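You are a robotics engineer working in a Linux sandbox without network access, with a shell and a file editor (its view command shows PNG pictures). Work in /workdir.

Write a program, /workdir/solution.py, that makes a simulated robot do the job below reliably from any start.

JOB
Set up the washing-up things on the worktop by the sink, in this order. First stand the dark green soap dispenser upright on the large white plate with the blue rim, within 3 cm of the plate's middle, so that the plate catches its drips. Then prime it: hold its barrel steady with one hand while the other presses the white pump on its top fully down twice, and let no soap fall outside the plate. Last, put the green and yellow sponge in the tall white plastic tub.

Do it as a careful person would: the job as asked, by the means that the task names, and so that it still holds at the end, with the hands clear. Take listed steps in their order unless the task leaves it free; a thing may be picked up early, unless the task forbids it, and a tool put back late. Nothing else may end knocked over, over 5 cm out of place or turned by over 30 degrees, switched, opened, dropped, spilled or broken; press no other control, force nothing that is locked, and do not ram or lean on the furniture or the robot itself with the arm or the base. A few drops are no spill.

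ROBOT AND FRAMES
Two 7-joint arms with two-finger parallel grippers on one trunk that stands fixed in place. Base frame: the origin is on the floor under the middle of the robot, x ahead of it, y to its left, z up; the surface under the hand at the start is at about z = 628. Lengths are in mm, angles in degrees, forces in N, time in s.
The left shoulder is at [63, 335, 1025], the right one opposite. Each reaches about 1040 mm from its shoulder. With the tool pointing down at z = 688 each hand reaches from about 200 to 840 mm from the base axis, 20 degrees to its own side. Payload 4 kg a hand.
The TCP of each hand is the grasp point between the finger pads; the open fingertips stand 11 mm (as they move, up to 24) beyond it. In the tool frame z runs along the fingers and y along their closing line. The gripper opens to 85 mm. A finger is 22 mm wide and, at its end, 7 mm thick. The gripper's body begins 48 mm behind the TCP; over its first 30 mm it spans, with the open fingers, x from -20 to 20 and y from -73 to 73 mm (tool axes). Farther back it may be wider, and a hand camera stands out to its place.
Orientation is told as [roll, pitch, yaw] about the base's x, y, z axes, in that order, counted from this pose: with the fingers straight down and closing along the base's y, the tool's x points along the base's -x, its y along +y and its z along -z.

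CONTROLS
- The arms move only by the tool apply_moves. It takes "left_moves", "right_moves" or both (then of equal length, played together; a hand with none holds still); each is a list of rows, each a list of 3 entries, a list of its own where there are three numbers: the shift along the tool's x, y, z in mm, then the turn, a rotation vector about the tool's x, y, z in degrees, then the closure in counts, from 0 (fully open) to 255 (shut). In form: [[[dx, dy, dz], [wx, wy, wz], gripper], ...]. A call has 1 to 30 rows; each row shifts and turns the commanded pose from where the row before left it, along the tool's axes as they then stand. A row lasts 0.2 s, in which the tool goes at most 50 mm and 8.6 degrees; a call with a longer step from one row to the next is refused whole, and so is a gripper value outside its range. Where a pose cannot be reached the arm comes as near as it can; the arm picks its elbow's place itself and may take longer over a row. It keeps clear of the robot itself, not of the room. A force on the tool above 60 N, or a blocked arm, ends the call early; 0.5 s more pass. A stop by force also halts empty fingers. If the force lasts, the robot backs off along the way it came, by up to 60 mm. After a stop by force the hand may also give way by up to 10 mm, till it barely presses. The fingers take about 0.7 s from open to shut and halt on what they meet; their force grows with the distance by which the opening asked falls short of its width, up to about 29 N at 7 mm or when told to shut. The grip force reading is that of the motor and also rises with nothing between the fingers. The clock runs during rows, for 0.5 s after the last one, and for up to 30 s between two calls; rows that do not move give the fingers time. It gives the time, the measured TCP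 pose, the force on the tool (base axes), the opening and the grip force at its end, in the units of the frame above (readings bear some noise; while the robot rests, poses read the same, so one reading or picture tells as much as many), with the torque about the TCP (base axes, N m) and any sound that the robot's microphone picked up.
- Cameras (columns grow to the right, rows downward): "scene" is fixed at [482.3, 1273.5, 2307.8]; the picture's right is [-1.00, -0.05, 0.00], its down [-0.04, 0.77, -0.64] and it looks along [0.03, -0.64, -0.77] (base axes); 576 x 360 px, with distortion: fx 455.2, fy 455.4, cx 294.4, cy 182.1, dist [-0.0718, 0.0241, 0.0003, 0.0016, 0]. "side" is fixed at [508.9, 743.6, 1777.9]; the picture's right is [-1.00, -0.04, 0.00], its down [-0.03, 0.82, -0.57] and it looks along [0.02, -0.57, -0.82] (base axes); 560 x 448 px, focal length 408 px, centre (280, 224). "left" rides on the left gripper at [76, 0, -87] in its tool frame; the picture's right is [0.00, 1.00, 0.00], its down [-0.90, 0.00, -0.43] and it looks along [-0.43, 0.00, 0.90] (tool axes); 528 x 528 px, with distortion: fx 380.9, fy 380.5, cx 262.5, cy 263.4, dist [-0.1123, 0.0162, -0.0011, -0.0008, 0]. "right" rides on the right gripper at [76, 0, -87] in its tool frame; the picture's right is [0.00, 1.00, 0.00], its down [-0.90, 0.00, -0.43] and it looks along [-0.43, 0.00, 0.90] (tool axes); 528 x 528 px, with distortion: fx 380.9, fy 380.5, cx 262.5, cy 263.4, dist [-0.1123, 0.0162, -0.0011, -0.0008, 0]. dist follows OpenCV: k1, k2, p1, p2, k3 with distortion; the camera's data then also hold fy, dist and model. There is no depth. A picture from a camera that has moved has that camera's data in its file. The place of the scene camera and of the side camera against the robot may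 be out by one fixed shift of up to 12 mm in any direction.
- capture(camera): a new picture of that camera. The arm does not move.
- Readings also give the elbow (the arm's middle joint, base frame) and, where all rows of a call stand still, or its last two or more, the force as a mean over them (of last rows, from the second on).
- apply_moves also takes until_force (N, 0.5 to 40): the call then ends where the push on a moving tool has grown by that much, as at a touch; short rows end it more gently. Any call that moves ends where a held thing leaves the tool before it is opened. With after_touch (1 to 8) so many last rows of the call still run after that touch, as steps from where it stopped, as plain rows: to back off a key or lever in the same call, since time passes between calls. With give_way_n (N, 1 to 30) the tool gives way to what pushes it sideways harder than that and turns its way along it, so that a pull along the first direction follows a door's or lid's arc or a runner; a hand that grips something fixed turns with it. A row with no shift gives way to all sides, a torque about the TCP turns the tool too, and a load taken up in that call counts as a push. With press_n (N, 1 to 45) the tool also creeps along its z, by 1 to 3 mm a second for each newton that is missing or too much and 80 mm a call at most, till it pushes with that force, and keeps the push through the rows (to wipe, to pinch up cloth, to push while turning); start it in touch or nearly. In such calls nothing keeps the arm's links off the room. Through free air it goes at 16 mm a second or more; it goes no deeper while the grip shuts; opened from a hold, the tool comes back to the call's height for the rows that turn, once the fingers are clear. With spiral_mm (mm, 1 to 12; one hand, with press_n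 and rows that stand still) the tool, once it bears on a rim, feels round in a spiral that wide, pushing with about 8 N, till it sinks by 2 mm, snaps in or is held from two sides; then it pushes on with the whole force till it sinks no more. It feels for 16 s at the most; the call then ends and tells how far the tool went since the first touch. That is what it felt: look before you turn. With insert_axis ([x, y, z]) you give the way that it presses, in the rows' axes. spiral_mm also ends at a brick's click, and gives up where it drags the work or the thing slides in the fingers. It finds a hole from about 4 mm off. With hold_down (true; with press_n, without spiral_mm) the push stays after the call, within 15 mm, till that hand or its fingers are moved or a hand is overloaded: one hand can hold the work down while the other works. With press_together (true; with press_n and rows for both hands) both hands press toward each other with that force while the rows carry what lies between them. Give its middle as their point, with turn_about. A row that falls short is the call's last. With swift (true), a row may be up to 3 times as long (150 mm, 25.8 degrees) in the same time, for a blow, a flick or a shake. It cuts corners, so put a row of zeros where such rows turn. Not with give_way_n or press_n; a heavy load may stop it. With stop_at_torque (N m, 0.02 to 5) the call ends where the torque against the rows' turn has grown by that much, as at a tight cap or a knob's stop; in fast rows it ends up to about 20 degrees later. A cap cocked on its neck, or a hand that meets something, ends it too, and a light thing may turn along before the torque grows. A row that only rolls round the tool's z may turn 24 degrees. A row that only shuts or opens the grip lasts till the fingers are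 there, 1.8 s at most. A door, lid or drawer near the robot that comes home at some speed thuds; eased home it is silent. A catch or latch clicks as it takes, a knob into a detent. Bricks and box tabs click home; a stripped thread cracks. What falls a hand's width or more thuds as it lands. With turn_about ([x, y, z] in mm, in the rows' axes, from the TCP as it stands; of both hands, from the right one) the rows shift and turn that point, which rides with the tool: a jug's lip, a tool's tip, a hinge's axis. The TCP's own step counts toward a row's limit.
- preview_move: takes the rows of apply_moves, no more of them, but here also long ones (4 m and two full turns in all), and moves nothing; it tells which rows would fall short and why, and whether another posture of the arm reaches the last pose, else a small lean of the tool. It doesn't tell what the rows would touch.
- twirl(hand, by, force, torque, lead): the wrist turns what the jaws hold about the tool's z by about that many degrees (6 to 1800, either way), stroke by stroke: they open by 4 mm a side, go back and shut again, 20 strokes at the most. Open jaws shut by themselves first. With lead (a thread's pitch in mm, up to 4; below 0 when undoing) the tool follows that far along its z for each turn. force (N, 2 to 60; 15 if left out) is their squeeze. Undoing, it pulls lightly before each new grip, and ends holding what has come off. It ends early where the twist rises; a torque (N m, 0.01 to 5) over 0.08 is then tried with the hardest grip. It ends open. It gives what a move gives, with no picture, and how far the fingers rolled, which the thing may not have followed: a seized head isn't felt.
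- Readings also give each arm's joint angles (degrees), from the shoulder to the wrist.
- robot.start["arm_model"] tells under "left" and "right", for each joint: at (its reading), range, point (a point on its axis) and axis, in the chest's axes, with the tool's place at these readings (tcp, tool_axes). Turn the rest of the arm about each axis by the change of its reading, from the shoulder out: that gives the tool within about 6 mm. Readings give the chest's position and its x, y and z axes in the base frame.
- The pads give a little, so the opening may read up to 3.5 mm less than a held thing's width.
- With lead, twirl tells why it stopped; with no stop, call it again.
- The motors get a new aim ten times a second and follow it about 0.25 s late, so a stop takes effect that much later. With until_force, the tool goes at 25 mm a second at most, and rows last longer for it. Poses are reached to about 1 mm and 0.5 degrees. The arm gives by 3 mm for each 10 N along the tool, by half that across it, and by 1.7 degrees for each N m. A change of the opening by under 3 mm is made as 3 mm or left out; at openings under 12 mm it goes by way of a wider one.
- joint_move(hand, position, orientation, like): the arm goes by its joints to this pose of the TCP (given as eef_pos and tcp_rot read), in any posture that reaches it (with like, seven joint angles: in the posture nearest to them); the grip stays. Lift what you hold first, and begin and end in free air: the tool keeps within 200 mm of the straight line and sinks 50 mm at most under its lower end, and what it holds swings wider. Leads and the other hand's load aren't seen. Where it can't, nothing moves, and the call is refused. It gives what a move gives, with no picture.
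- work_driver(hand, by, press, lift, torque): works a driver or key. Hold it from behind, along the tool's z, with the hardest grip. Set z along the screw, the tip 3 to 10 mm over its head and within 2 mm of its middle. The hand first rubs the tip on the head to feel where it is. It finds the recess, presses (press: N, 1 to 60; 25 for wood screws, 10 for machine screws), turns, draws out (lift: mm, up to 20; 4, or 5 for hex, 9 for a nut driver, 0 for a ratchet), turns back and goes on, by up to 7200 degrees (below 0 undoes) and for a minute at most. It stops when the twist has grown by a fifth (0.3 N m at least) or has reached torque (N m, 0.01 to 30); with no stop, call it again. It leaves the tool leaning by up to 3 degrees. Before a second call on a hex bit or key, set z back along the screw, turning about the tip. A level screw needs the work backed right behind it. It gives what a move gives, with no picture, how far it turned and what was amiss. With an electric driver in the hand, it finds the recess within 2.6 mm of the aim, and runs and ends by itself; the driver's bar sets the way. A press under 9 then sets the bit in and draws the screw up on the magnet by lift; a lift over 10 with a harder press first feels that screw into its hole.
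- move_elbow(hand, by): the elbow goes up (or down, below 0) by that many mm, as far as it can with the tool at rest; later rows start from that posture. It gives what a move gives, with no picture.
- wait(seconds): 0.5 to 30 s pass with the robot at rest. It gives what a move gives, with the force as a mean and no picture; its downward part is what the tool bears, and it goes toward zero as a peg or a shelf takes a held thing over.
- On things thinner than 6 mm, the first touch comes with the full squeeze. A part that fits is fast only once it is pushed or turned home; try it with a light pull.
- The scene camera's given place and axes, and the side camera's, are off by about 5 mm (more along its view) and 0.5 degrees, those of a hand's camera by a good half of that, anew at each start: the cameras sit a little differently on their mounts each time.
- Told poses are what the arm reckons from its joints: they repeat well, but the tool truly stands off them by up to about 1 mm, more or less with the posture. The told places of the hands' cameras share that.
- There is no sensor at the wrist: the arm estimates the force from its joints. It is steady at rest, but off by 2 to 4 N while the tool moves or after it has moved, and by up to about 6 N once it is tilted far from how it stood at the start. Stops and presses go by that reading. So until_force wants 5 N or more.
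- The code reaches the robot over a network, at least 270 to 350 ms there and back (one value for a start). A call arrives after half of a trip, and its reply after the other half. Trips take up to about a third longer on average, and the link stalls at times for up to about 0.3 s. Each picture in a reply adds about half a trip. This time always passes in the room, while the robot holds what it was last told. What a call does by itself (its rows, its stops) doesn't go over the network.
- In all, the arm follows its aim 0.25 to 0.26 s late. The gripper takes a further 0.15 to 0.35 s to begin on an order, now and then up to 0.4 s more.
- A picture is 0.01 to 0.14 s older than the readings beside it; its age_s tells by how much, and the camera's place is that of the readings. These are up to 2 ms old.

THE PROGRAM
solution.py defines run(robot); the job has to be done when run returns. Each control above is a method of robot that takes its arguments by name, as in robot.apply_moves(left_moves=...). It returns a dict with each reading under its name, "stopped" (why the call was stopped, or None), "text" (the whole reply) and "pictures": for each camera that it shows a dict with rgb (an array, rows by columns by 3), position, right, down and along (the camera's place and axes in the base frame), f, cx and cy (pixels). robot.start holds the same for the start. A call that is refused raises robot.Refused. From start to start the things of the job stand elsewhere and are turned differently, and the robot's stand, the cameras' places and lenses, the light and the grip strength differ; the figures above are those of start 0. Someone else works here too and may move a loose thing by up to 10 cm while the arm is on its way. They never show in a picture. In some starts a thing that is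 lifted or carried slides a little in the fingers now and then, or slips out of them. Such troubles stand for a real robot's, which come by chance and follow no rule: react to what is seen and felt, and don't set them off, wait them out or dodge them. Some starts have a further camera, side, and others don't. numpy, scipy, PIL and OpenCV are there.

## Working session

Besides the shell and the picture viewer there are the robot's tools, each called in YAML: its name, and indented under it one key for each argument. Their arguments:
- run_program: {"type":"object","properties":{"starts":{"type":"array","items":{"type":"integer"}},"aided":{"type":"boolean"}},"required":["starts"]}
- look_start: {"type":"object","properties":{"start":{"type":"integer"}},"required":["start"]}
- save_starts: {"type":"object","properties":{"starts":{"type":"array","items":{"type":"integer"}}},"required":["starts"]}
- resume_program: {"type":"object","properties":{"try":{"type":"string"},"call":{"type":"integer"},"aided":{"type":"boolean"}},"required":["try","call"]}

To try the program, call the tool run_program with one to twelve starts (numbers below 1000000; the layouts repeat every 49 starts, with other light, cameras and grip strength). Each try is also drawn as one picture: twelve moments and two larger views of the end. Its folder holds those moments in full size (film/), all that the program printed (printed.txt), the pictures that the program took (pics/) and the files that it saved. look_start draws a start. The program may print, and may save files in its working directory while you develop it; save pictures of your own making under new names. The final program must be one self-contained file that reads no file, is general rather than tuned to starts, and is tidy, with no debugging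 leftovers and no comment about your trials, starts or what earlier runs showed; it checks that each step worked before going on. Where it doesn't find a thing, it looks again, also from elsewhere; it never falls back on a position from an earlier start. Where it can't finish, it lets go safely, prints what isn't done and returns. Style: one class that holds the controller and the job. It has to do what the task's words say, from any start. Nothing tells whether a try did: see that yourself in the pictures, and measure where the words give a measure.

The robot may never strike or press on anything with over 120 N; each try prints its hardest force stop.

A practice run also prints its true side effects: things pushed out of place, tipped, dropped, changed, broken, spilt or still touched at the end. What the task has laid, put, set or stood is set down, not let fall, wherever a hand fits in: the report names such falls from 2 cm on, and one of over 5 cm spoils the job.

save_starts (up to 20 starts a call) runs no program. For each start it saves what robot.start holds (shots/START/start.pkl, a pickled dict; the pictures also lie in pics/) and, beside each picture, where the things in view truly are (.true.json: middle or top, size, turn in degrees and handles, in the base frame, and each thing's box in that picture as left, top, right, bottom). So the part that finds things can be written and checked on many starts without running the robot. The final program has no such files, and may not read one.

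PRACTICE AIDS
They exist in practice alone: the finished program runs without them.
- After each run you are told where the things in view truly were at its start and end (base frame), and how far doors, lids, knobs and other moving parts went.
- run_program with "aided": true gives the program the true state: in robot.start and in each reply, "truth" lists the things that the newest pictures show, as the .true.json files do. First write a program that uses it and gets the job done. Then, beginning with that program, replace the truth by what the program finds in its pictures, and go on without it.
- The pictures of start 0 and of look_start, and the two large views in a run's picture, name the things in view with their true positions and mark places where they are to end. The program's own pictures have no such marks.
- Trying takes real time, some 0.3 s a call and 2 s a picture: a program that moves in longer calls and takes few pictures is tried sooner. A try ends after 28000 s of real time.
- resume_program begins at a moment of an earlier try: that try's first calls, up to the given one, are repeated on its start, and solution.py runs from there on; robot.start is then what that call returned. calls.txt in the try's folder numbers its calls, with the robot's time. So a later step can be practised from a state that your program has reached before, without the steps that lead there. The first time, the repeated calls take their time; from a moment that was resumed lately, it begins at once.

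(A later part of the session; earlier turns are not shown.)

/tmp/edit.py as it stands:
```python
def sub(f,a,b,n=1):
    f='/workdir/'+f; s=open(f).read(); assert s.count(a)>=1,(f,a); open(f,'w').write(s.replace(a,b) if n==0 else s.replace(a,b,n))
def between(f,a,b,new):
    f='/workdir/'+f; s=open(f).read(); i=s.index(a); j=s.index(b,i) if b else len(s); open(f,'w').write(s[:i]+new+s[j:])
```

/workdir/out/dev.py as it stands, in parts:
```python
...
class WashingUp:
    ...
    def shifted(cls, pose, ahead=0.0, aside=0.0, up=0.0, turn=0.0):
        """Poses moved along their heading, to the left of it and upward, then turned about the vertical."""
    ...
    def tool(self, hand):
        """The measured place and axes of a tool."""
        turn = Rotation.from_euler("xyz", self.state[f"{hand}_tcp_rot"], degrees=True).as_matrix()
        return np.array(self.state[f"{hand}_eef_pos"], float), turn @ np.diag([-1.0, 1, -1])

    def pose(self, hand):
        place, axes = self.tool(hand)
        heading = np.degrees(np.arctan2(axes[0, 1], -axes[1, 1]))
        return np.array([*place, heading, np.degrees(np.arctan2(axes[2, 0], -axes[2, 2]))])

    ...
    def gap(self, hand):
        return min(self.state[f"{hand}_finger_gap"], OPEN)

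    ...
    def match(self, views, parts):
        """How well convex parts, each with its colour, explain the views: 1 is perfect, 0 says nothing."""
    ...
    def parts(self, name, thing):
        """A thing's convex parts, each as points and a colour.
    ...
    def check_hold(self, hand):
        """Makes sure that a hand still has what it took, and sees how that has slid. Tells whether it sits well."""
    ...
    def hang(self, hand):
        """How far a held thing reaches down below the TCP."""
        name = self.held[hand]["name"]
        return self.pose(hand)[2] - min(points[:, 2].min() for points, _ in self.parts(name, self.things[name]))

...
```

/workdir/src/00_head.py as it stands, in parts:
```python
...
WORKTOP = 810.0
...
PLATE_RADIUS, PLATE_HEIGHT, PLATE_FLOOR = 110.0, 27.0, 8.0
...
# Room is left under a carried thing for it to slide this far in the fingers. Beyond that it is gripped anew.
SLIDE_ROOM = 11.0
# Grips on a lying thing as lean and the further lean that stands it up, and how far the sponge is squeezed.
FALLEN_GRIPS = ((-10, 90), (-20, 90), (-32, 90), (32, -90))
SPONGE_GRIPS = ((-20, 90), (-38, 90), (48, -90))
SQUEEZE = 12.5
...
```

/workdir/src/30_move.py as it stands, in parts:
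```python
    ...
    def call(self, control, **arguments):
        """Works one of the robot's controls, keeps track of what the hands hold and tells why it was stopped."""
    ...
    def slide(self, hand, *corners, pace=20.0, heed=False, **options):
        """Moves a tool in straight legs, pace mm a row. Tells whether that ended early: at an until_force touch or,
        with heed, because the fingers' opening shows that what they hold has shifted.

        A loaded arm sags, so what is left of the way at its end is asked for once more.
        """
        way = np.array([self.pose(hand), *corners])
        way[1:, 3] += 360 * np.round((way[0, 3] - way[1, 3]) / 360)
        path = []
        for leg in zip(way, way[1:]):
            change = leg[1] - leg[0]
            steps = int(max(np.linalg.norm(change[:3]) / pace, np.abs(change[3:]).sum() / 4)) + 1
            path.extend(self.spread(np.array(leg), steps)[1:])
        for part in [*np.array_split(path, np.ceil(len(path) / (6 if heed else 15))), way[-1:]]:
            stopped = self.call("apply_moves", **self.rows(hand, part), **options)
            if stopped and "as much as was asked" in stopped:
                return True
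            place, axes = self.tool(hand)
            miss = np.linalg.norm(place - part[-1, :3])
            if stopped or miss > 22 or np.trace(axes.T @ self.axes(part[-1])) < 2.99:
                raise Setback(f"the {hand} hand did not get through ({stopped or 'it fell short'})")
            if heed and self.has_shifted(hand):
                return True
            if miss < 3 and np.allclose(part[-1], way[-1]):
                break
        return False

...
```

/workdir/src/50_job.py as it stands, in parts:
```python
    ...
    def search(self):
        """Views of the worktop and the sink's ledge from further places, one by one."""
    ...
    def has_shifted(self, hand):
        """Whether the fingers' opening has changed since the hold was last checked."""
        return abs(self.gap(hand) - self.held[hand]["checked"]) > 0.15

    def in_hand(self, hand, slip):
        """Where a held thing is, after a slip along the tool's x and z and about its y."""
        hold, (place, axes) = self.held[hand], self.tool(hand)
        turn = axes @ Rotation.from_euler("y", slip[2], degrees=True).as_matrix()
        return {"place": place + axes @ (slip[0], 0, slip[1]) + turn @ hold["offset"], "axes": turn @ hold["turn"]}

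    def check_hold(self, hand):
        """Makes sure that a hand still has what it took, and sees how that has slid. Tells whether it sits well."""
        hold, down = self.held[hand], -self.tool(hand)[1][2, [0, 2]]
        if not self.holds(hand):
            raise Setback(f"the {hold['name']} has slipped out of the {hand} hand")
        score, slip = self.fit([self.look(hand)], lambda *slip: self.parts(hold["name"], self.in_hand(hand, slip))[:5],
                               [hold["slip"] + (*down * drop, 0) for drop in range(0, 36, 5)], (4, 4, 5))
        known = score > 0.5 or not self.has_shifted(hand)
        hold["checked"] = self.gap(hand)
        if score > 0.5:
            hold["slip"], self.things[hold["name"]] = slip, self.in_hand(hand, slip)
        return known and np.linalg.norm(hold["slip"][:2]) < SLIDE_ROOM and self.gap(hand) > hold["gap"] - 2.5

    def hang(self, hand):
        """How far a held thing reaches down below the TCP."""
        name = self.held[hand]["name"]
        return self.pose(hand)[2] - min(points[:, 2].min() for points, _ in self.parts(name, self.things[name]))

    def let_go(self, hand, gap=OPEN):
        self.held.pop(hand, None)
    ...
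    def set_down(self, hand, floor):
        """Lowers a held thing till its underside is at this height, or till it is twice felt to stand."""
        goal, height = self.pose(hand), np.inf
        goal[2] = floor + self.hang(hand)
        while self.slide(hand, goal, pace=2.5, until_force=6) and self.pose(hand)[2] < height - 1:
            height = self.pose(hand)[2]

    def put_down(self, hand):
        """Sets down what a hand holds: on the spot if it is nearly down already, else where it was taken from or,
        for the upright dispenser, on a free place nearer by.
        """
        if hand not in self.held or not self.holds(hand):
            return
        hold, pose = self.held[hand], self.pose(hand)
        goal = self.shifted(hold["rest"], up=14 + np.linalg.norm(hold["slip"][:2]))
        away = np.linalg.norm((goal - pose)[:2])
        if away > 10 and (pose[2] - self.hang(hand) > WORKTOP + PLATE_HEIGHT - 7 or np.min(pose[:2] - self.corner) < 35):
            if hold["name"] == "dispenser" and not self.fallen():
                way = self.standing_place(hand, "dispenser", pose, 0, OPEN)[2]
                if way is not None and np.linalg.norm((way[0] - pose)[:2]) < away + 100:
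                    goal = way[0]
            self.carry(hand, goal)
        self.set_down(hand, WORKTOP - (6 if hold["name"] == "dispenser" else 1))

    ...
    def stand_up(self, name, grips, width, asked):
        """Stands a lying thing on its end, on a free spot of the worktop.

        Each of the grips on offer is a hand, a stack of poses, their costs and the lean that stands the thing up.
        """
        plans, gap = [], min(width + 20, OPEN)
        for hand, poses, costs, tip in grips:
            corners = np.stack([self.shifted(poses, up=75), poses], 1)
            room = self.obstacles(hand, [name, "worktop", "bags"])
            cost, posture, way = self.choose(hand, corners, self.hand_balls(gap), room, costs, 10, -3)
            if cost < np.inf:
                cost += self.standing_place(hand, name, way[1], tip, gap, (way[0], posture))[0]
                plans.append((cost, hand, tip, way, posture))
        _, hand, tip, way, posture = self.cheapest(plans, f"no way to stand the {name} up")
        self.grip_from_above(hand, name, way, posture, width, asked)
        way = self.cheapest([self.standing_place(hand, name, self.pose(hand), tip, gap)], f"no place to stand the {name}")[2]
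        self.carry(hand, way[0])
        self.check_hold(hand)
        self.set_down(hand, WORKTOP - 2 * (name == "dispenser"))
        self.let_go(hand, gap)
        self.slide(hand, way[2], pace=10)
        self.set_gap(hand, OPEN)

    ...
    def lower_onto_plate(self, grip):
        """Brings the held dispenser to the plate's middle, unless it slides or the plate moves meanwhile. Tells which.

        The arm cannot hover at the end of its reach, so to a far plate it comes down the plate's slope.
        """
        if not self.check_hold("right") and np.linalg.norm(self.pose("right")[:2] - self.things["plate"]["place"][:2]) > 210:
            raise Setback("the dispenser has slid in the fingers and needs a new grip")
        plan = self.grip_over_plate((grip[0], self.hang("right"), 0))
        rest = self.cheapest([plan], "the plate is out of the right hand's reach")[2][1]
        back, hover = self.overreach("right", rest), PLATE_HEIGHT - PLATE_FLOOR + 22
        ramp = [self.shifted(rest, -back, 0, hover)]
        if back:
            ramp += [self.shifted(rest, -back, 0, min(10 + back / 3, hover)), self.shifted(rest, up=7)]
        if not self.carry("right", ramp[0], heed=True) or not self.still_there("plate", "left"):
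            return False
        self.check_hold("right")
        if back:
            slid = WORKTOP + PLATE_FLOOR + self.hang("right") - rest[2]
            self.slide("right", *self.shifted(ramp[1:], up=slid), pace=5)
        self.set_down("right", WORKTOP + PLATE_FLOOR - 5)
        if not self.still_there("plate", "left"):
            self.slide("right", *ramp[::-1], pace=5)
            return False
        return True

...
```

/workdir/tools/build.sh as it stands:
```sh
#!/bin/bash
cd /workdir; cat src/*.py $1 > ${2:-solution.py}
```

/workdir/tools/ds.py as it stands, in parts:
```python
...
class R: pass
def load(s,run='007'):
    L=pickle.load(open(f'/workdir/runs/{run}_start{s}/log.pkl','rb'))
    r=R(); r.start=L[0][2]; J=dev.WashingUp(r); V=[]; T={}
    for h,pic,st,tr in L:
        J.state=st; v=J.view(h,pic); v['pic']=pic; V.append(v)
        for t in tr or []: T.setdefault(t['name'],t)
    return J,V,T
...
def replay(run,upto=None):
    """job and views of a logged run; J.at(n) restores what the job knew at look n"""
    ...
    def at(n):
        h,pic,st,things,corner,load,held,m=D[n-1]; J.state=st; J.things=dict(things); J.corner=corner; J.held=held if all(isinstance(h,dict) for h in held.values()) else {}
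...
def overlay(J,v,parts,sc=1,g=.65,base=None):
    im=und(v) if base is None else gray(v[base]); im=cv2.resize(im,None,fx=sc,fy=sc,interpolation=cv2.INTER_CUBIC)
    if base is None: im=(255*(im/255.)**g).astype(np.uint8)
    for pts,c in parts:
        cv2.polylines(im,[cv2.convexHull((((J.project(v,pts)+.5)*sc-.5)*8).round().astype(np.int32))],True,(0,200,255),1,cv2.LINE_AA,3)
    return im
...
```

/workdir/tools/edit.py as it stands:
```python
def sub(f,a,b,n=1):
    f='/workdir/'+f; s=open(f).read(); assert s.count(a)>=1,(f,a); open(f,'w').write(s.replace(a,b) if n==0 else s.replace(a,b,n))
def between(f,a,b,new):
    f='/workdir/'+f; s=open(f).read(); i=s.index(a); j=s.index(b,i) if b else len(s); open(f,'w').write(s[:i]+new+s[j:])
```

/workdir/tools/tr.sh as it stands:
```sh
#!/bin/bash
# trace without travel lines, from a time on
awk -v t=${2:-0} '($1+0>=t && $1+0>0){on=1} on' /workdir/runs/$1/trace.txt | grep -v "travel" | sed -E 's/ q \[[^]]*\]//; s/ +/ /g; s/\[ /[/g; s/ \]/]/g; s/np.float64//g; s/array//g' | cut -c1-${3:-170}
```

```bash
cd /workdir; tools/tr.sh 023_start243 60 190 | head -50; echo ======; tools/tr.sh 023_start240 60 190 | head -32
```

```text
60.2 stand_dispenser/grip_barrel/slide r [769.1 -134.4 878.6 14.9 70.] F [-0.9, -1.1, 1.8] g 85.1 0.0 
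62.5 grip_barrel/take_hold/set_gap r [768.9 -134.7 879.2 14.9 70.1] F [-0.9, -1.7, 4.3] g 73.3 29.0 
64.5 stand_dispenser/lift_dispenser/slide r [768.5 -134.5 894.1 14.9 69.9] F [0.0, -1.8, -4.4] g 73.3 29.4 
look 10 right
 slip [0.5 0.3 0.2] 0.81 hang 65.2 True
69.2 lower_onto_plate/carry/slide r [693.9 -37.9 906.5 21.1 70.] F [0.6, -1.9, -2.4] g 72.5 28.6 
look 11 right
 slip [0.5 0.3 0.2] 0.2 hang 64.9 False
RECOVER the dispenser has slid in the fingers and needs a new grip stand_dispenser/<genexpr>/lower_onto_plate
73.9 put_down/carry/slide r [694.2 2. 905.2 20.7 70.3] F [-2.1, -1.9, 4.0] g 72.5 28.8 
75.0 put_down/carry/slide r [694.7 2.8 905.5 21.3 70.8] F [-1.2, -1.7, 9.5] g 72.5 28.5 
76.8 put_down/set_down/slide r [697.3 -0.6 900.2 21. 71.4] F [-0.1, -1.6, 0.5] g 72.2 27.6 stopped in row 5 (right hand): the force on the tool changed by as much as was asked; the commanded
78.4 put_down/set_down/slide r [697.6 -0.1 900.2 21. 71.4] F [0.0, -1.5, 0.2] g 72.2 27.8 stopped in row 4 (right hand): the force on the tool changed by as much as was asked; the commanded 
79.4 recover/let_go/set_gap l [469.2 393. 1146.3 8.3 15.] F [-0.6, -1.2, -0.2] g 85.1 0.1 
81.0 recover/let_go/set_gap r [697.8 -0.2 900.5 21. 71.4] F [1.4, -0.7, 3.1] g 85.1 0.0 
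83.3 recover/back_off/slide r [623.2 -28.7 900.9 21. 71.4] F [0.5, -1.4, 1.7] g 85.1 0.1 
look 12 left
 find plate True [519.6 399.9 810.] 0.97 
 on plate None
look 13 right
 find dispenser True [702.7 -0.6 810.] 0.8 (-75, ([-0., 0., 1.]))
look 14 left
 find plate True [519.9 399.9 810.] 0.97 
 on plate None
look 15 right
 find dispenser True [713.1 1.6 810.] 0.83 (90, ([0., 0., 1.]))
116.1 stand_dispenser/grip_barrel/slide r [702.2 -0.4 874.6 15.6 69.7] F [-0.2, -1.4, 2.1] g 85.1 0.1 
118.2 grip_barrel/take_hold/set_gap r [702.5 -0.4 874.5 15.6 69.8] F [0.1, -1.5, 2.0] g 73.6 28.8 
120.2 stand_dispenser/lift_dispenser/slide r [703. -0. 890.2 15.5 69.9] F [1.7, -0.9, -3.3] g 73.6 28.0 
look 16 right
 slip [1.8 2.4 1.] 0.75 hang 64.3 True
124.9 lower_onto_plate/carry/slide r [608.6 73. 906.3 19.8 69.6] F [0.8, -2.0, -4.3] g 73.6 28.2 
126.8 lower_onto_plate/carry/slide r [544.4 166.8 921.9 23.5 69.5] F [0.3, -1.8, -1.9] g 73.6 28.7 
128.7 lower_onto_plate/carry/slide r [522. 283.1 940. 26.6 69.5] F [0.8, -0.6, -2.5] g 72.9 27.0 
look 17 right
 slip [3.4 6.2 11.4] 0.64 hang 69.2 True
133.1 lower_onto_plate/carry/slide r [519.5 331. 945.6 36.6 69.3] F [0.5, -2.0, -2.4] g 72.9 27.2 
135.5 lower_onto_plate/carry/slide r [519.3 398.9 928.7 42.3 70.2] F [0.4, -1.7, -3.0] g 72.9 27.3 
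look 18 left
 find plate True [519.4 399.4 810.] 0.81 
look 19 right
 slip [0.3 6.7 2.9] 0.76 hang 68.4 True
140.0 lower_onto_plate/set_down/slide r [518.9 398.6 904.4 42.2 70.2] F [0.8, -1.7, -1.0] g 72.9 27.1 
142.6 lower_onto_plate/set_down/slide r [520.4 398.9 885.2 42.2 70.4] F [1.7, -0.1, 3.2] g 72.9 27.2 
143.7 lower_onto_plate/set_down/slide r [520.4 399. 885.1 42.1 70.4] F [2.3, -0.4, 8.0] g 72.9 27.3 
look 20 left
 find plate True [519.5 399.3 810.] 0.84 
147.4 stand_dispenser/let_go/set_gap r [519.6 399.9 884.8 42.5 69.8] F [-0.4, -1.6, 1.7] g 85.1 0.0 
149.6 run/stand_dispenser/slide r [462.6 348. 879.9 42.6 69.9] F [0.8, -0.1, 0.6] g 85.1 0.0 
150.7 run/stand_dispenser/slide r [464.7 349.4 887. 42.5 69.8] F [0.5, -1.3, 1.2] g 85.1 0.0 
======
61.0 stand_dispenser/grip_barrel/slide r [757.5 -227.1 878.9 18.3 69.7] F [-0.4, -0.5, -0.4] g 85.2 0.0 
63.1 grip_barrel/take_hold/set_gap r [757.3 -227.3 879.1 18.3 69.7] F [-0.4, -0.7, 0.0] g 72.8 42.5 
65.2 stand_dispenser/lift_dispenser/slide r [757.7 -226.8 894.9 18.2 69.8] F [-0.7, -1.0, -5.4] g 72.8 42.5 
look 10 right
 slip [0.9 1.2 -0.3] 0.82 hang 64.8 True
70.3 lower_onto_plate/carry/slide r [671.1 -144.4 904.7 25.4 70.] F [1.0, -0.7, -4.4] g 72.8 41.7 
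72.3 lower_onto_plate/carry/slide r [569.7 -45.1 916.5 34. 70.] F [-0.1, -1.2, -3.7] g 72.8 41.4 
74.2 lower_onto_plate/carry/slide r [523.2 60.5 936.1 35.3 70.] F [-0.8, -1.9, -4.5] g 72.8 41.5 
76.0 lower_onto_plate/carry/slide r [513.4 172. 935.9 36.1 70.1] F [-0.1, -1.2, -4.8] g 71.9 39.5 
look 11 right
 slip [-15.3 29.4 7.2] 0.5 hang 93.7 False
79.6 lower_onto_plate/carry/slide r [515.7 241. 963.7 41.3 70.6] F [-0.2, -1.6, -4.0] g 71.9 38.6 
81.8 lower_onto_plate/carry/slide r [520.3 285.3 953.4 42.3 70.2] F [-1.1, -1.8, -5.6] g 71.9 39.1 
look 12 left
 find plate True [519.4 285.7 810.] 0.79 
look 13 right
 slip [-17.1 31. 6.7] 0.61 hang 95.7 False
86.7 lower_onto_plate/set_down/slide r [518.6 285.1 931.5 42.3 70.1] F [-0.6, -1.7, -3.7] g 71.9 38.6 
89.4 lower_onto_plate/set_down/slide r [521.1 285.7 912. 42.4 70.4] F [-1.4, -1.7, 0.5] g 71.9 38.9 
90.4 lower_onto_plate/set_down/slide r [520.3 285. 911.6 42.2 70.9] F [-1.1, -3.1, 4.9] g 71.9 39.0 
look 14 left
 find plate True [519.2 285.8 810.] 0.83 
93.7 stand_dispenser/let_go/set_gap r [520.2 285. 911.8 42.3 70.9] F [-1.0, -0.7, -0.8] g 85.2 0.1 
95.9 run/stand_dispenser/slide r [463.7 234.7 909.6 42.3 70.3] F [0.1, 0.2, -0.9] g 85.2 0.0 
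96.9 run/stand_dispenser/slide r [465.3 235.4 912.7 42.2 70.7] F [-0.3, -1.2, -0.7] g 85.2 0.1 
look 15 left
 find plate True [519.5 285.9 810.] 0.93 
 on plate (([529.4, 290.5, 818.]), (0.7), 153)
look 16 right
 find dispenser True [530.4 290.6 818.] 0.73 (150, ([0., 0., 1.]))
113.4 hold_barrel/grip_barrel/slide r [530.8 290.4 882.2 95.9 70.1] F [-1.2, -1.4, -1.0] g 85.2 0.1 
115.3 grip_barrel/take_hold/set_gap r [530.9 290. 882.6 96. 70.1] F [-1.2, -0.9, -1.0] g 73.2 42.3 
```

```bash
cd /workdir; cat tools/lk.py; cat tools/t7.py
```

```text
"""montage of logged looks: run cols scale n n n (append o for overlays)"""
import sys; sys.path.insert(0,'/workdir/tools')
from ds import *
run,cols,sc=sys.argv[1],int(sys.argv[2]),float(sys.argv[3]); ims=[]
ns=sys.argv[4:]
J,V=replay(run,max(int(n.rstrip('o')) for n in ns))
for a in ns:
    n=int(a.rstrip('o')); J.at(n)
    parts=[p for k,t in J.things.items() for p in J.parts(k,t) if np.all((p[0]-J.eye(V[n]))@V[n]['matrix'][2]>20)] if a.endswith('o') else []
    im=overlay(J,V[n],parts,1,.8)[30:570,30:570]; im=cv2.resize(im,None,fx=sc,fy=sc,interpolation=cv2.INTER_AREA); cv2.putText(im,str(n),(5,18),0,.6,(0,255,255),2); ims.append(im)
while len(ims)%cols: ims.append(ims[0]*0)
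cv2.imwrite('/workdir/out/a.png',np.vstack([np.hstack(ims[i:i+cols]) for i in range(0,len(ims),cols)]))
import sys; sys.path.insert(0,'/workdir/tools')
from ds import *
ims=[]
for run,n in (('021_start224',12),('021_start218',10),('021_start218',12),('021_start215',12),('020_start52',10),('020_start52',11),('021_start221',12),('015_start193',12)):
    J,V=replay(run,n); J.at(n); h=V[n]['hand']; J.look=lambda h:V[n]
    if run[:3]=='020': J.held[h]['slip']=J.held[h]['slip']*1.
    g=J.check_hold(h); P=J.parts('dispenser',J.things['dispenser'])
    print(run,n,g,J.held[h]['slip'],round(J.match([V[n]],P[:5]),2),round(J.hang(h),1))
    ims.append(cv2.resize(overlay(J,V[n],P,1,.8)[30:570,30:570],None,fx=.65,fy=.65,interpolation=cv2.INTER_AREA))
cv2.imwrite('/workdir/out/a.png',np.vstack([np.hstack(ims[i:i+4]) for i in range(0,len(ims),4)]))
```

```bash
cd /workdir; cat > tools/t7.py <<'EOF'
import sys; sys.path.insert(0,'/workdir/tools')
from ds import *
ims=[]
cases=[(a.split(':')[0],int(a.split(':')[1])) for a in sys.argv[1:]]
for run,n in cases:
    J,V=replay(run,n); J.at(n); h=V[n]['hand']; J.look=lambda h:V[n]
    J.held[h].setdefault('checked',J.gap(h))
    g=J.check_hold(h); P=J.parts('dispenser',J.things['dispenser'])
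    print(run,n,g,J.held[h]['slip'],round(J.match([V[n]],P[:5]),2),round(J.hang(h),1),J.gap(h))
    ims.append(cv2.resize(overlay(J,V[n],P,1,.8)[30:570,30:570],None,fx=.7,fy=.7,interpolation=cv2.INTER_AREA))
while len(ims)%4: ims.append(ims[0]*0)
cv2.imwrite('/workdir/out/a.png',np.vstack([np.hstack(ims[i:i+4]) for i in range(0,len(ims),4)]))
EOF
tools/build.sh "" out/dev.py; python tools/t7.py 023_start229:13 023_start229:15 023_start243:10 023_start243:11 023_start240:11 023_start240:13 021_start224:12 021_start218:12
```

```text
023_start229 13 False [-7.   8.9  8.1] 0.76 78.2 71.9
023_start229 15 False [-7.   8.9  8.1] 0.2 78.1 71.9
023_start243 10 True [0.5 0.3 0.2] 0.81 65.2 73.3
023_start243 11 False [0.5 0.3 0.2] 0.2 64.9 72.5
023_start240 11 False [-15.3  29.4   7.2] 0.5 93.7 71.9
023_start240 13 False [-17.1  31.    6.7] 0.61 95.7 71.9
021_start224 12 False [2.1 1.  0.8] 0.08 63.2 69.6
021_start218 12 False [-7.9  7.9  2.3] 0.29 75.3 71.3
```

View /workdir/out/a.png

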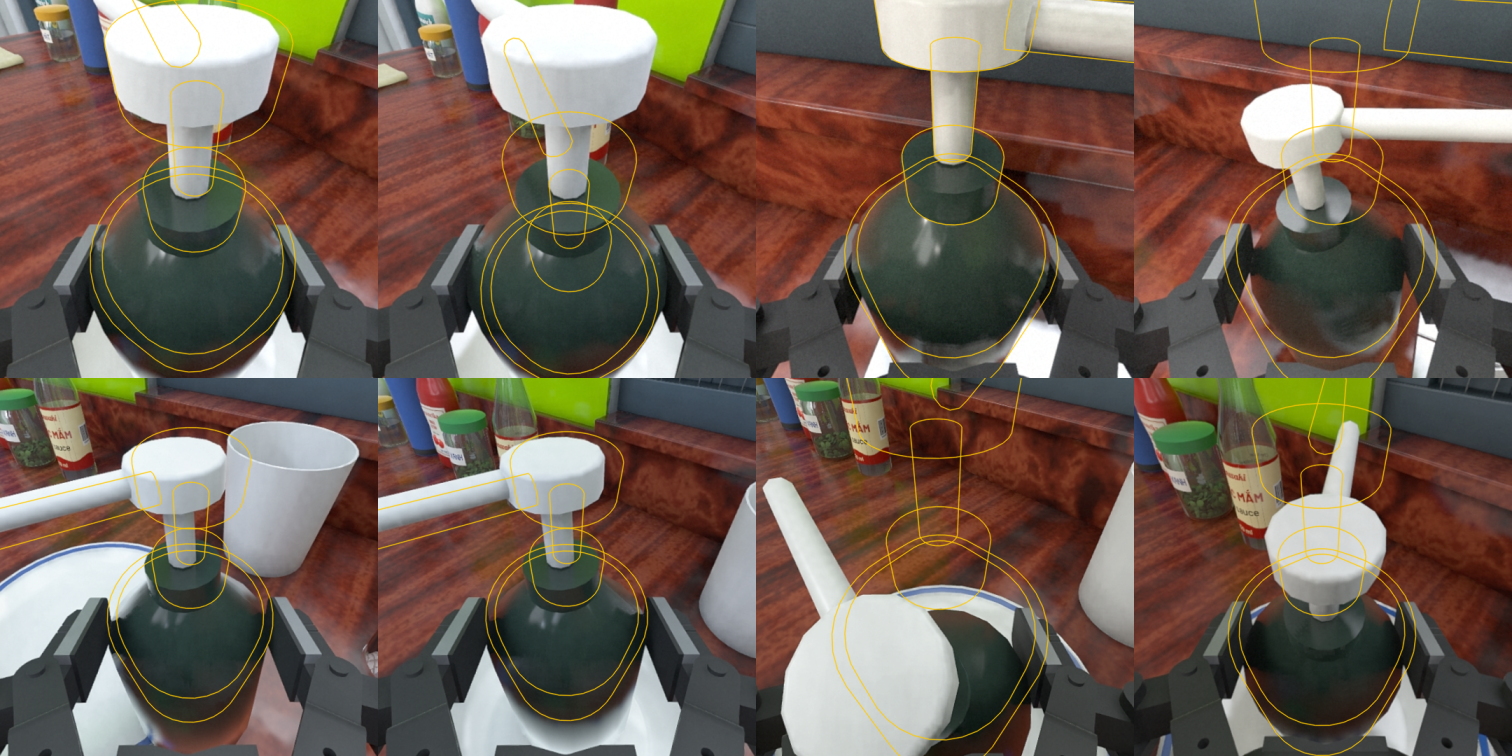

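```bash
cd /workdir; cat > tools/drift.py <<'EOF'
import sys,glob,pickle,numpy as np
from scipy.spatial.transform import Rotation
np.set_printoptions(precision=1,suppress=True)
for run in sorted(sum((glob.glob(f'runs/{a}_*') for a in sys.argv[1:]),[])):
    for f in sorted(glob.glob(run+'/look*.pkl')):
        hand,pic,st,*rest=pickle.load(open(f,'rb'))
        ax=Rotation.from_euler('xyz',st[hand+'_tcp_rot'],degrees=True).as_matrix()@np.diag([-1.,1,-1])
        d=np.array(pic['position'])-st[hand+'_eef_pos']
        loc=d@ax
        if f.endswith('01.pkl') or f.endswith('02.pkl'):
            globals().setdefault('ref',{})[hand]=loc
            continue
        e=ax@(loc-ref[hand])
        if np.linalg.norm(e)>2: print(run[5:],f[-6:-4],hand,e,list(rest[3]),np.array(st[hand+'_eef_pos']))
EOF
python tools/drift.py 021 022 023
```

```text
021_start209 05 left [0.8 1.8 0.9] [] [ 489.1  144.7 1099.4]
021_start209 18 left [1.2 2.  0.6] [] [ 599.8  146.4 1099.1]
021_start209 24 left [1.7 1.1 0.4] [] [ 347.   298.2 1061.5]
021_start209 27 left [0.6 1.9 0.6] ['left'] [ 740.8   93.1 1059.9]
021_start209 28 left [0.5 1.9 0.7] ['left'] [ 740.8   93.1 1059.9]
021_start209 29 left [1.2 1.3 1.1] [] [ 603.8  145.  1098.3]
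021_start210 08 left [0.1 2.1 0.3] [] [ 469.7  384.5 1146. ]
021_start210 13 left [0.1 2.1 0.2] ['right'] [ 469.7  384.5 1146.2]
021_start210 15 left [1.  2.1 0. ] [] [ 468.1  382.4 1146.2]
021_start210 18 left [0.6 1.9 0.7] [] [ 563.1  244.8 1098.7]
021_start212 06 right [ 2.  -0.1  0.9] [] [ 549.5 -305.1 1039.6]
021_start212 08 left [-1.9 -0.4 -0.6] [] [ 620.5  402.6 1146.7]
021_start212 09 right [1.4 0.8 1.3] [] [ 671.4 -159.2  877.8]
021_start212 10 right [1.7 0.1 1. ] ['right'] [ 743.3 -139.   894.2]
021_start212 11 left [-1.9 -0.3 -0.4] ['right'] [ 620.8  402.7 1146.3]
021_start212 12 right [1.7 0.8 1.8] ['right'] [665.2 403.4 925.2]
021_start212 14 left [-1.9 -0.3 -0.4] [] [ 620.7  402.7 1146.4]
021_start212 19 left [-1.8 -0.6  0.7] [] [322.  232.7 912.9]
021_start212 22 left [-1.9 -0.4 -1. ] [] [ 547.3  223.4 1098.8]
021_start212 26 left [-2.2  0.3 -0.3] ['left'] [ 685.1  195.1 1060.8]
021_start212 27 left [-2.3  0.3 -0.1] ['left'] [ 685.1  195.1 1060.8]
021_start215 17 left [ 1.7 -0.   1. ] [] [ 601.1  117.8 1098.6]
021_start215 23 left [ 2.2 -0.5  0.7] [] [ 261.1  270.9 1062.7]
021_start215 28 left [ 1.9 -0.3  0.5] [] [ 601.6  118.2 1099.5]
021_start216 05 left [-0.6  1.9  0.2] [] [ 490.8  144.6 1100. ]
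021_start216 06 right [ 1.6 -1.1  1.1] [] [ 551.3 -354.9 1039.5]
021_start216 07 right [ 1.9 -0.2  1. ] [] [ 540.8 -135.2 1039.3]
021_start216 10 left [-1.3  1.6  0.6] [] [ 489.5  331.5 1145.9]
021_start216 11 right [ 2.2 -0.9  0.9] [] [ 585.5 -129.2  966.9]
021_start216 13 right [ 1.9 -0.4  0.9] [] [ 699.4 -198.1  877.5]
021_start216 15 left [-1.   1.8  0.2] ['right'] [ 489.6  331.4 1146.2]
021_start216 16 right [1.6 0.  1.2] ['right'] [541.  330.7 921.6]
021_start216 20 right [1.6 0.4 1.7] [] [477.4 290.8 881.1]
021_start218 05 left [1.2 1.5 1.4] [] [ 540.7  140.1 1099.4]
021_start218 23 left [2.6 0.6 0.2] [] [ 373.2  332.  1061.7]
021_start224 09 right [1.  1.3 1.4] [] [ 708.1 -196.6  877.6]
021_start224 19 left [-2.2 -0.2  0.1] [] [353.1  99.1 913.4]
021_start224 25 left [-1.4 -2.   0. ] ['left'] [356.2 129.1 933.2]
021_start224 27 left [-1.4 -1.4 -0.2] ['left'] [ 729.8  182.5 1057. ]
021_start52 03 left [ 1.6 -1.7  0.3] [] [ 429.5  130.3 1190.3]
021_start52 04 left [ 1.5 -1.5  0.3] [] [ 420.4  362.1 1189.8]
021_start52 16 left [ 1.8 -1.4 -0.3] [] [ 534.9  338.  1146.5]
021_start52 28 left [ 1.2 -1.6  0.4] [] [ 602.5  115.2 1099.4]
021_start52 29 left [ 1.5 -1.8  0.2] [] [ 534.7  338.2 1145.9]
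022_start215 24 left [ 1.8 -0.5  0.8] [] [ 261.8  269.5 1062.6]
022_start215 30 left [ 2.2 -0.2  0.3] [] [ 394.4  151.6 1123.2]
022_start218 24 left [2.1 0.2 0.6] [] [ 374.   333.7 1061.1]
022_start218 30 left [2.2 0.2 0.1] [] [ 442.8  147.4 1123.6]
022_start221 29 left [-1.7 -1.1 -0. ] [] [ 474.3  434.5 1146.2]
022_start224 05 left [-0.6 -1.8  0.8] [] [ 491.1  143.9 1099.5]
022_start224 16 right [0.3 1.3 1.9] [] [473.6 188.6 881.5]
022_start224 17 left [-1.4 -1.5  0.3] [] [ 472.5  253.1 1146.6]
022_start224 27 left [-1.1 -1.8  0. ] ['left'] [ 728.4  182.3 1057.9]
022_start224 28 left [-1.1 -1.8  0.2] ['left'] [ 728.4  182.3 1057.9]
022_start52 03 left [ 1.3 -1.5  0.4] [] [ 430.   130.2 1190.2]
022_start52 04 left [ 1.6 -1.5  0.1] [] [ 421.   362.1 1190.4]
022_start52 05 left [ 1.4 -1.6  0.6] [] [ 490.7  142.3 1100.1]
022_start52 08 left [ 1.3 -1.6 -0. ] [] [ 535.5  338.4 1145.9]
022_start52 15 right [-1.   1.3  1.2] [] [576.  263.3 881.3]
022_start52 16 left [ 1.6 -1.5  0.2] [] [ 534.5  338.2 1146.4]
022_start52 23 left [ 1.5 -1.7  0.7] [] [ 260.2  279.9 1062.7]
022_start52 25 left [ 1.6 -1.4  0.2] ['left'] [368.  277.7 933.3]
022_start52 28 left [ 1.4 -1.7  0. ] [] [ 603.2  116.  1099.8]
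022_start52 29 left [ 1.4 -2.   0.1] [] [ 395.   149.8 1123.6]
022_start52 30 left [ 1.6 -1.3  0.3] [] [ 382.9  348.3 1123.1]
022_start52 32 left [ 1.9 -1.8  0.1] [] [ 534.7  338.5 1146.6]
023_start225 06 right [1.8 0.6 1. ] [] [ 549.5 -305.9 1039.8]
023_start225 07 right [ 1.2 -0.5  1.5] [] [ 540.2  -85.4 1039.3]
023_start225 12 right [2.  0.7 0.9] ['right'] [626.9 399.7 922.4]
023_start225 16 left [-2.  -0.9 -0. ] [] [ 577.4  394.3 1146.9]
023_start226 04 left [ 1.7 -1.5  0.4] [] [ 424.6  315.2 1190. ]
023_start226 23 left [ 1.4 -1.7  0.3] [] [ 271.6  244.3 1064.7]
023_start226 29 left [ 1.4 -1.5  0.1] [] [ 515.4  335.1 1146.4]
023_start229 15 right [ 0.1 -0.4 22.4] ['right'] [545.6 485.6 930.7]
023_start229 28 left [0.9 1.9 0.3] [] [ 582.7  303.9 1098.5]
023_start229 34 left [1.5 1.7 0.3] [] [ 246.1  338.5 1063.5]
023_start230 04 left [ 2.  -0.4  0.4] [] [ 422.8  364.8 1189.7]
023_start230 05 left [1.8 0.7 1. ] [] [ 493.   143.5 1099.8]
023_start230 16 left [ 2.2  0.5 -0. ] [] [ 512.3  417.8 1146.8]
023_start230 18 left [ 1.9 -0.7  0.4] [] [ 299.8  398.6 1031.4]
023_start230 23 left [2.2 0.2 0.6] [] [ 257.6  322.5 1062.3]
023_start230 25 left [ 2.2 -1.  -0.6] ['left'] [362.  305.8 933.6]
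023_start230 28 left [2.4 0.1 0.5] [] [ 576.   259.1 1099.1]
023_start230 29 left [ 2.1  0.1 -0. ] [] [ 395.9  150.4 1123.4]
023_start231 12 right [-0.3  1.3  1.7] ['right'] [654.5 411.4 922.4]
023_start232 11 left [2.  0.3 0.3] ['right'] [ 592.7  325.  1145.8]
023_start232 17 left [1.8 0.6 0.5] [] [ 657.1   95.  1099.2]
023_start232 23 left [ 2.  -0.1  0.6] [] [ 302.8  225.9 1061.9]
023_start238 05 left [1.5 1.8 0.6] [] [ 493.1  143.3 1100.2]
023_start238 16 left [ 1.6  1.6 -0.1] [] [ 589.   314.5 1146.2]
023_start238 26 left [1.1 2.2 0.1] ['left'] [ 731.9  115.7 1064.6]
023_start238 27 left [0.8 2.4 0.1] ['left'] [ 731.9  115.7 1064.6]
023_start240 07 right [1.8 0.7 0.9] [] [ 540.2 -184.8 1039.7]
023_start240 09 right [1.5 0.7 1.2] [] [ 685.7 -249.1  877.2]
023_start240 11 right [1.1 2.2 1.2] ['right'] [513.4 172.  935.9]
023_start241 33 left [ 1.2 -2.3  0.4] [] [ 433.3  352.  1123.3]
023_start241 35 left [ 1.5 -1.6 -0.3] [] [ 556.2  369.3 1146.4]
023_start243 25 left [ 2.   1.  -0.8] [] [ 468.4  392.9 1146.4]
```

```bash
cd /workdir; grep -E "^(82|84|88|89|94|148|151|153|158)\." runs/023_start229/trace.txt | cut -c1-200; echo; grep -E "^(147|149|150|15[1-9]|16[0-9])\." runs/023_start243/trace.txt | cut -c1-200; grep -n "88\.[0-9]\|89\.[0-9]\|84\.[0-9]" runs/023_start229/calls.txt | cut -c1-600
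```

```text
82.8 lower_onto_plate/carry/slide r [549.9 404.1 952.8  45.9  69.3] F [-2.4, -0.4, -1.9] g 72.5 19.7 q [ 62  57   1  71 -41 -21  33]  
84.4 lower_onto_plate/carry/slide r [546.5 486.3 931.1  51.   70.1] F [-2.2, 1.6, -2.9] g 71.9 19.3 q [ 66  67   8  52 -48 -11  37]  
88.7 lower_onto_plate/carry/slide r [545.9 485.1 921.6  51.4  69. ] F [-3.4, 1.5, -3.1] g 71.9 19.2 q [ 66  68   8  52 -49 -10  38]  
89.7 lower_onto_plate/carry/slide r [545.6 485.6 930.7  51.   69.7] F [-4.1, 0.8, -3.1] g 71.9 18.8 q [ 66  67   9  52 -50 -10  38]  
94.1 <genexpr>/lower_onto_plate/slide r [550.4 492.3 925.8  50.9  71.2] F [-2.6, 0.5, -1.6] g 71.9 18.9 q [ 65  69   6  50 -46 -13  36]  
148.8 lower_onto_plate/carry/slide r [569.3 379.5 939.8  49.1  70.3] F [-1.0, 2.5, -3.3] g 73.2 22.0 q [ 57  57   0  76 -18 -24  13]  
151.4 lower_onto_plate/carry/slide r [546.6 485.8 919.   54.2  69.5] F [-1.5, 1.6, -2.2] g 73.2 21.6 q [ 64  68   8  53 -25 -10  16]  
153.3 lower_onto_plate/carry/slide r [547.1 485.9 925.7  53.7  70.2] F [-2.3, 1.8, -2.7] g 73.2 22.2 q [ 64  67   8  53 -26 -10  16]  
158.4 <genexpr>/lower_onto_plate/slide r [548.6 489.8 887.6  54.3  70. ] F [-2.2, 0.8, -3.2] g 73.2 22.2 q [ 63  71   6  51 -24 -12  16]  

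147.4 stand_dispenser/let_go/set_gap r [519.6 399.9 884.8  42.5  69.8] F [-0.4, -1.6, 1.7] g 85.1 0.0 q [ 64  62  -3  74 -43 -34  32]  
149.6 run/stand_dispenser/slide r [462.6 348.  879.9  42.6  69.9] F [0.8, -0.1, 0.6] g 85.1 0.0 q [ 65  57  -6  91 -38 -45  24]  
150.7 run/stand_dispenser/slide r [464.7 349.4 887.   42.5  69.8] F [0.5, -1.3, 1.2] g 85.1 0.0 q [ 65  57  -6  91 -38 -44  25]  
151.9 look_at/go_to/travel l [ 469.4  392.9 1146.4    7.9   15.2] F [-1.8, -1.6, -0.6] g 85.1 0.0 q [-6  2  3 88 -1 75  2]  
154.0 look_at/go_to/travel l [ 469.4  392.9 1146.4    7.9   15.2] F [-1.9, -1.5, -0.5] g 85.1 0.1 q [-6  2  3 88 -1 75  2]  
159.5 hold_barrel/turn_dispenser/travel l [ 522.1  400.4 1031.9  -53.8    0.2] F [-0.9, -0.2, 0.3] g 85.1 0.1 q [-9 22  0 81  0 77 63]  
160.9 hold_barrel/turn_dispenser/set_gap l [ 522.   400.3 1032.1  -54.3    0.2] F [-1.1, -1.1, -0.6] g 55.1 0.1 q [-9 22 -1 81  0 77 63]  
162.9 hold_barrel/turn_dispenser/slide l [522.8 399.8 986.8 -53.9  -0.2] F [-0.7, -0.4, 0.7] g 55.1 0.1 q [-9 25 -1 86  0 70 62]  
165.1 turn_dispenser/take_hold/set_gap l [522.9 399.7 987.2 -53.9  -0.1] F [-1.4, -0.7, 1.2] g 28.1 28.7 q [-9 25 -1 86  0 70 62]  
166.8 hold_barrel/turn_dispenser/slide l [522.6 399.8 993.1 -53.9  -0.1] F [-2.1, -0.7, -6.0] g 28.1 29.2 q [-9 24 -1 85  0 70 62]  
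33:33 84.4 s apply_moves
34:34 84.7 s capture
35:35 88.7 s apply_moves
36:36 89.7 s apply_moves
86:86 188.7 s joint_move
```

```bash
cd /workdir/tools; cat > e.py <<'EOF'
from edit import *
f='src/50_job.py'
sub(f,'''        known = score > 0.5 or not self.has_shifted(hand)
        hold["checked"] = self.gap(hand)
        if score > 0.5:
            hold["slip"], self.things[hold["name"]] = slip, self.in_hand(hand, slip)
        return known and np.linalg.norm(hold["slip"][:2]) < SLIDE_ROOM and self.gap(hand) > hold["gap"] - 2.5
''','''        if score > 0.5:
            hold["slip"] = slip
        elif hold["name"] == "dispenser" and self.has_shifted(hand):
            hold["slip"] = np.array([*down * WORST_SLIDE, 0])
        hold["checked"], self.things[hold["name"]] = self.gap(hand), self.in_hand(hand, hold["slip"])
        return self.slid(hand) < SLIDE_ROOM and self.gap(hand) > hold["gap"] - 2.5

    def slid(self, hand):
        return np.linalg.norm(self.held[hand]["slip"][:2])
''')
sub(f,'''        """Lowers a held thing till its underside is at this height, or till it is twice felt to stand."""
        goal, height = self.pose(hand), np.inf
        goal[2] = floor + self.hang(hand)
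''','''        """Lowers a held thing onto a floor: the soft sponge by measure, the dispenser till it is twice felt to stand."""
        goal, height = self.pose(hand), np.inf
        goal[2] = floor + self.hang(hand) - (5 + self.slid(hand) if self.held[hand]["name"] == "dispenser" else 0)
''')
sub(f,'''up=14 + np.linalg.norm(hold["slip"][:2]))''','''up=14 + self.slid(hand))''')
sub(f,'''self.set_down(hand, WORKTOP - (6 if hold["name"] == "dispenser" else 1))''','''self.set_down(hand, WORKTOP)''')
sub(f,'''self.set_down(hand, WORKTOP - 2 * (name == "dispenser"))''','''self.set_down(hand, WORKTOP)''')
sub(f,'''self.set_down("right", WORKTOP + PLATE_FLOOR - 5)''','''self.set_down("right", WORKTOP + PLATE_FLOOR)''')
sub(f,'''            slid = WORKTOP + PLATE_FLOOR + self.hang("right") - rest[2]
            self.slide("right", *self.shifted(ramp[1:], up=slid), pace=5)''','''            rise = WORKTOP + PLATE_FLOOR + self.hang("right") - rest[2]
            self.slide("right", *self.shifted(ramp[1:], up=rise), pace=5)''')
sub('src/00_head.py','''SLIDE_ROOM = 11.0
''','''SLIDE_ROOM = 11.0
# The farthest that the barrel can slide and still be held. It is assumed for a slide that is felt but not seen.
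WORST_SLIDE = 32.0
''')
f='src/30_move.py'
sub(f,'''        A loaded arm sags, so what is left of the way at its end is asked for once more.
''','''        A stretched arm lags, so it is given time to catch up, and what is then left of the way is asked for once more.
''')
sub(f,'''            place, axes = self.tool(hand)
            miss = np.linalg.norm(place - part[-1, :3])
            if stopped or miss > 22''','''            if not stopped and np.linalg.norm(self.tool(hand)[0] - part[-1, :3]) > 4:
                self.call("wait", seconds=2)
            place, axes = self.tool(hand)
            miss = np.linalg.norm(place - part[-1, :3])
            if stopped or miss > 22''')
EOF
python e.py; cd ..; grep -c . runs/023_start229/trace.txt
python - <<'EOF'
import glob,re,collections
# how often was a slide's end repeated (same caller, within 2 s, < 12 mm)
c=collections.Counter()
for f in sorted(glob.glob('/workdir/runs/02[123]_*/trace.txt')):
    prev=None
    for l in open(f):
        m=re.match(r'([\d.]+) (\S+/slide) (\w) \[([^\]]*)\]',l)
        if not m: prev=None; continue
        t,who,h,p=float(m[1]),m[2],m[3],[float(v) for v in m[4].split()]
        if prev and prev[1]==who and t-prev[0]<1.35 and 'set_down' not in who:
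            d=[round(a-b,1) for a,b in zip(p,prev[2])][:3]
            print(f[14:26],t,who,p[:3],d)
        prev=(t,who,p)
EOF
```

```text
247
021_start209 94.9 run/stand_dispenser/slide [577.2, 331.8, 883.6] [1.4, 0.4, 6.5]
021_start212 98.5 run/stand_dispenser/slide [617.8, 355.4, 887.9] [0.3, -1.0, 8.2]
021_start213 90.2 run/stand_dispenser/slide [659.8, 250.7, 884.2] [1.1, 2.0, 10.1]
021_start220 89.8 run/stand_dispenser/slide [627.7, 341.5, 881.6] [0.1, 3.2, 8.2]
021_start223 91.6 run/stand_dispenser/slide [559.0, 234.0, 884.9] [0.9, 1.2, 6.7]
021_start52/ 95.0 run/stand_dispenser/slide [530.5, 289.9, 886.5] [2.3, 0.7, 6.4]
022_start215 98.2 run/stand_dispenser/slide [654.2, 271.8, 887.2] [1.5, 1.0, 4.8]
022_start218 104.0 run/stand_dispenser/slide [600.2, 357.6, 888.0] [0.9, 0.9, 3.7]
023_start229 89.7 lower_onto_plate/carry/slide [545.6, 485.6, 930.7] [-0.3, 0.5, 9.1]
023_start229 168.1 run/stand_dispenser/slide [505.6, 430.4, 884.3] [1.1, 2.6, 5.8]
023_start231 82.5 <genexpr>/lower_onto_plate/slide [659.3, 417.8, 885.8] [-0.5, 1.0, 0.7]
023_start234 92.3 run/stand_dispenser/slide [461.1, 260.5, 884.4] [0.7, 1.8, 7.2]
023_start237 91.0 run/stand_dispenser/slide [514.8, 318.1, 884.2] [2.7, 0.9, 6.6]
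023_start238 94.4 run/stand_dispenser/slide [584.9, 264.1, 884.6] [1.7, 1.7, 7.0]
023_start240 96.9 run/stand_dispenser/slide [465.3, 235.4, 912.7] [1.6, 0.7, 3.1]
023_start241 96.9 run/stand_dispenser/slide [553.9, 321.9, 886.3] [2.2, -0.4, 4.4]
023_start243 75.0 put_down/carry/slide [694.7, 2.8, 905.5] [0.5, 0.8, 0.3]
023_start243 150.7 run/stand_dispenser/slide [464.7, 349.4, 887.0] [2.1, 1.4, 7.1]
```

```bash
cd /workdir; python - <<'EOF'
import glob,re
for f in sorted(glob.glob('/workdir/runs/0[12]*_*/trace.txt')):
    out=[];on=False
    for l in open(f):
        if 'grip_from_above/take_hold' in l and ' l [' in l: on=True; out.append('| g'+re.search(r' g ([\d.]+)',l)[1])
        if on and l.startswith('  slip'):
            v=[float(x) for x in re.search(r'\[([^\]]*)\]',l)[1].split()]
            out.append('(%d,%d,%d)'%tuple(round(x) for x in v)+l.split(']')[1].split()[0])
        if on and 'RECOVER' in l: out.append('REC:'+l[8:50].strip())
    s=' '.join(out)
    if 'REC' in s or any(abs(int(x))>9 for x in re.findall(r'[(,](-?\d+)',s)): print(f[14:27],s)
EOF
```

```text
020_start52/t | g72.3 (-1,4,1)0.61 (-1,4,1)0.27 (-12,7,2)0.72 (-18,3,2)0.78 | g50.7 (-1,12,11)0.79 (0,12,11)0.81 | g20.7 (-4,3,1)0.8 (-2,2,0)0.79
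021_start212/ | g48.8 (0,16,14)0.76 (2,14,15)0.78 | g21.2 (1,3,-2)0.79 (3,2,-2)0.79
021_start213/ | g52.0 (0,11,7)0.74 (1,14,11)0.77 | g21.3 (-4,4,2)0.8 (-5,4,1)0.8
021_start215/ | g50.8 (0,10,-3)0.82 (2,4,-1)0.74 | g20.8 (-4,4,1)0.8 (-3,4,1)0.81
021_start216/ | g51.7 (0,10,8)0.75 (-1,15,15)0.82 | g20.9 (0,2,-1)0.77 (4,-1,-3)0.74
021_start220/ | g52.4 (0,7,8)0.66 (1,8,10)0.75 | g22.1 (-5,4,1)0.82 (-4,4,1)0.82
021_start221/ | g51.1 (1,2,-2)0.88 (-2,4,2)0.86 | g14.3 REC:the left hand missed the sponge stow_spong | g21.3 (1,2,0)0.83 (1,3,0)0.87
021_start223/ | g51.6 (-2,11,-3)0.8 (-2,10,-4)0.84 | g21.5 (-3,3,1)0.79 (-5,3,1)0.8
021_start52/t | g51.6 (-1,11,12)0.78 (0,13,13)0.81 | g20.7 (-3,3,1)0.79 (-4,2,1)0.78
022_start224/ | g48.6 (-1,10,-2)0.83 (-23,22,4)0.59 | g20.6 (-4,3,2)0.8 (-4,4,1)0.77
022_start52/t | g50.7 (2,17,25)0.78 (2,18,24)0.82 | g20.7 (-1,2,1)0.8 (-2,2,0)0.78
023_start225/ | g50.8 (-2,10,-2)0.81 (-14,1,10)0.76 | g20.7 (-5,6,2)0.78 (-3,5,1)0.81
023_start226/ | g51.8 (1,5,9)0.74 (-59,69,11)0.54 | g20.9 (-3,3,1)0.79 (-2,3,1)0.79
023_start229/ | g51.1 (-2,15,12)0.85 (-1,15,12)0.82 | g19.5 (0,4,-1)0.83 (0,3,-1)0.81 | g19.5 (-5,5,1)0.79 (-4,4,1)0.78
023_start230/ | g50.8 (0,10,-4)0.84 (1,9,-4)0.82 | g20.9 (2,2,-1)0.8 (-1,4,0)0.83
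023_start237/ | g51.7 (-12,11,16)0.91 (-12,12,14)0.91 | g19.6 (-4,3,1)0.8 (-4,4,1)0.79
023_start238/ | g50.9 (-1,10,-3)0.83 (0,10,-5)0.81 | g20.4 (-5,5,2)0.81 (-4,5,1)0.8
023_start240/ | g50.8 (0,9,-2)0.83 (0,12,-4)0.84 | g20.8 (3,1,-2)0.77 (6,0,-3)0.77
023_start243/ | g51.1 (-1,12,8)0.69 (-1,11,7)0.76 | g21.8 (-3,4,1)0.8 (-2,3,0)0.79
```

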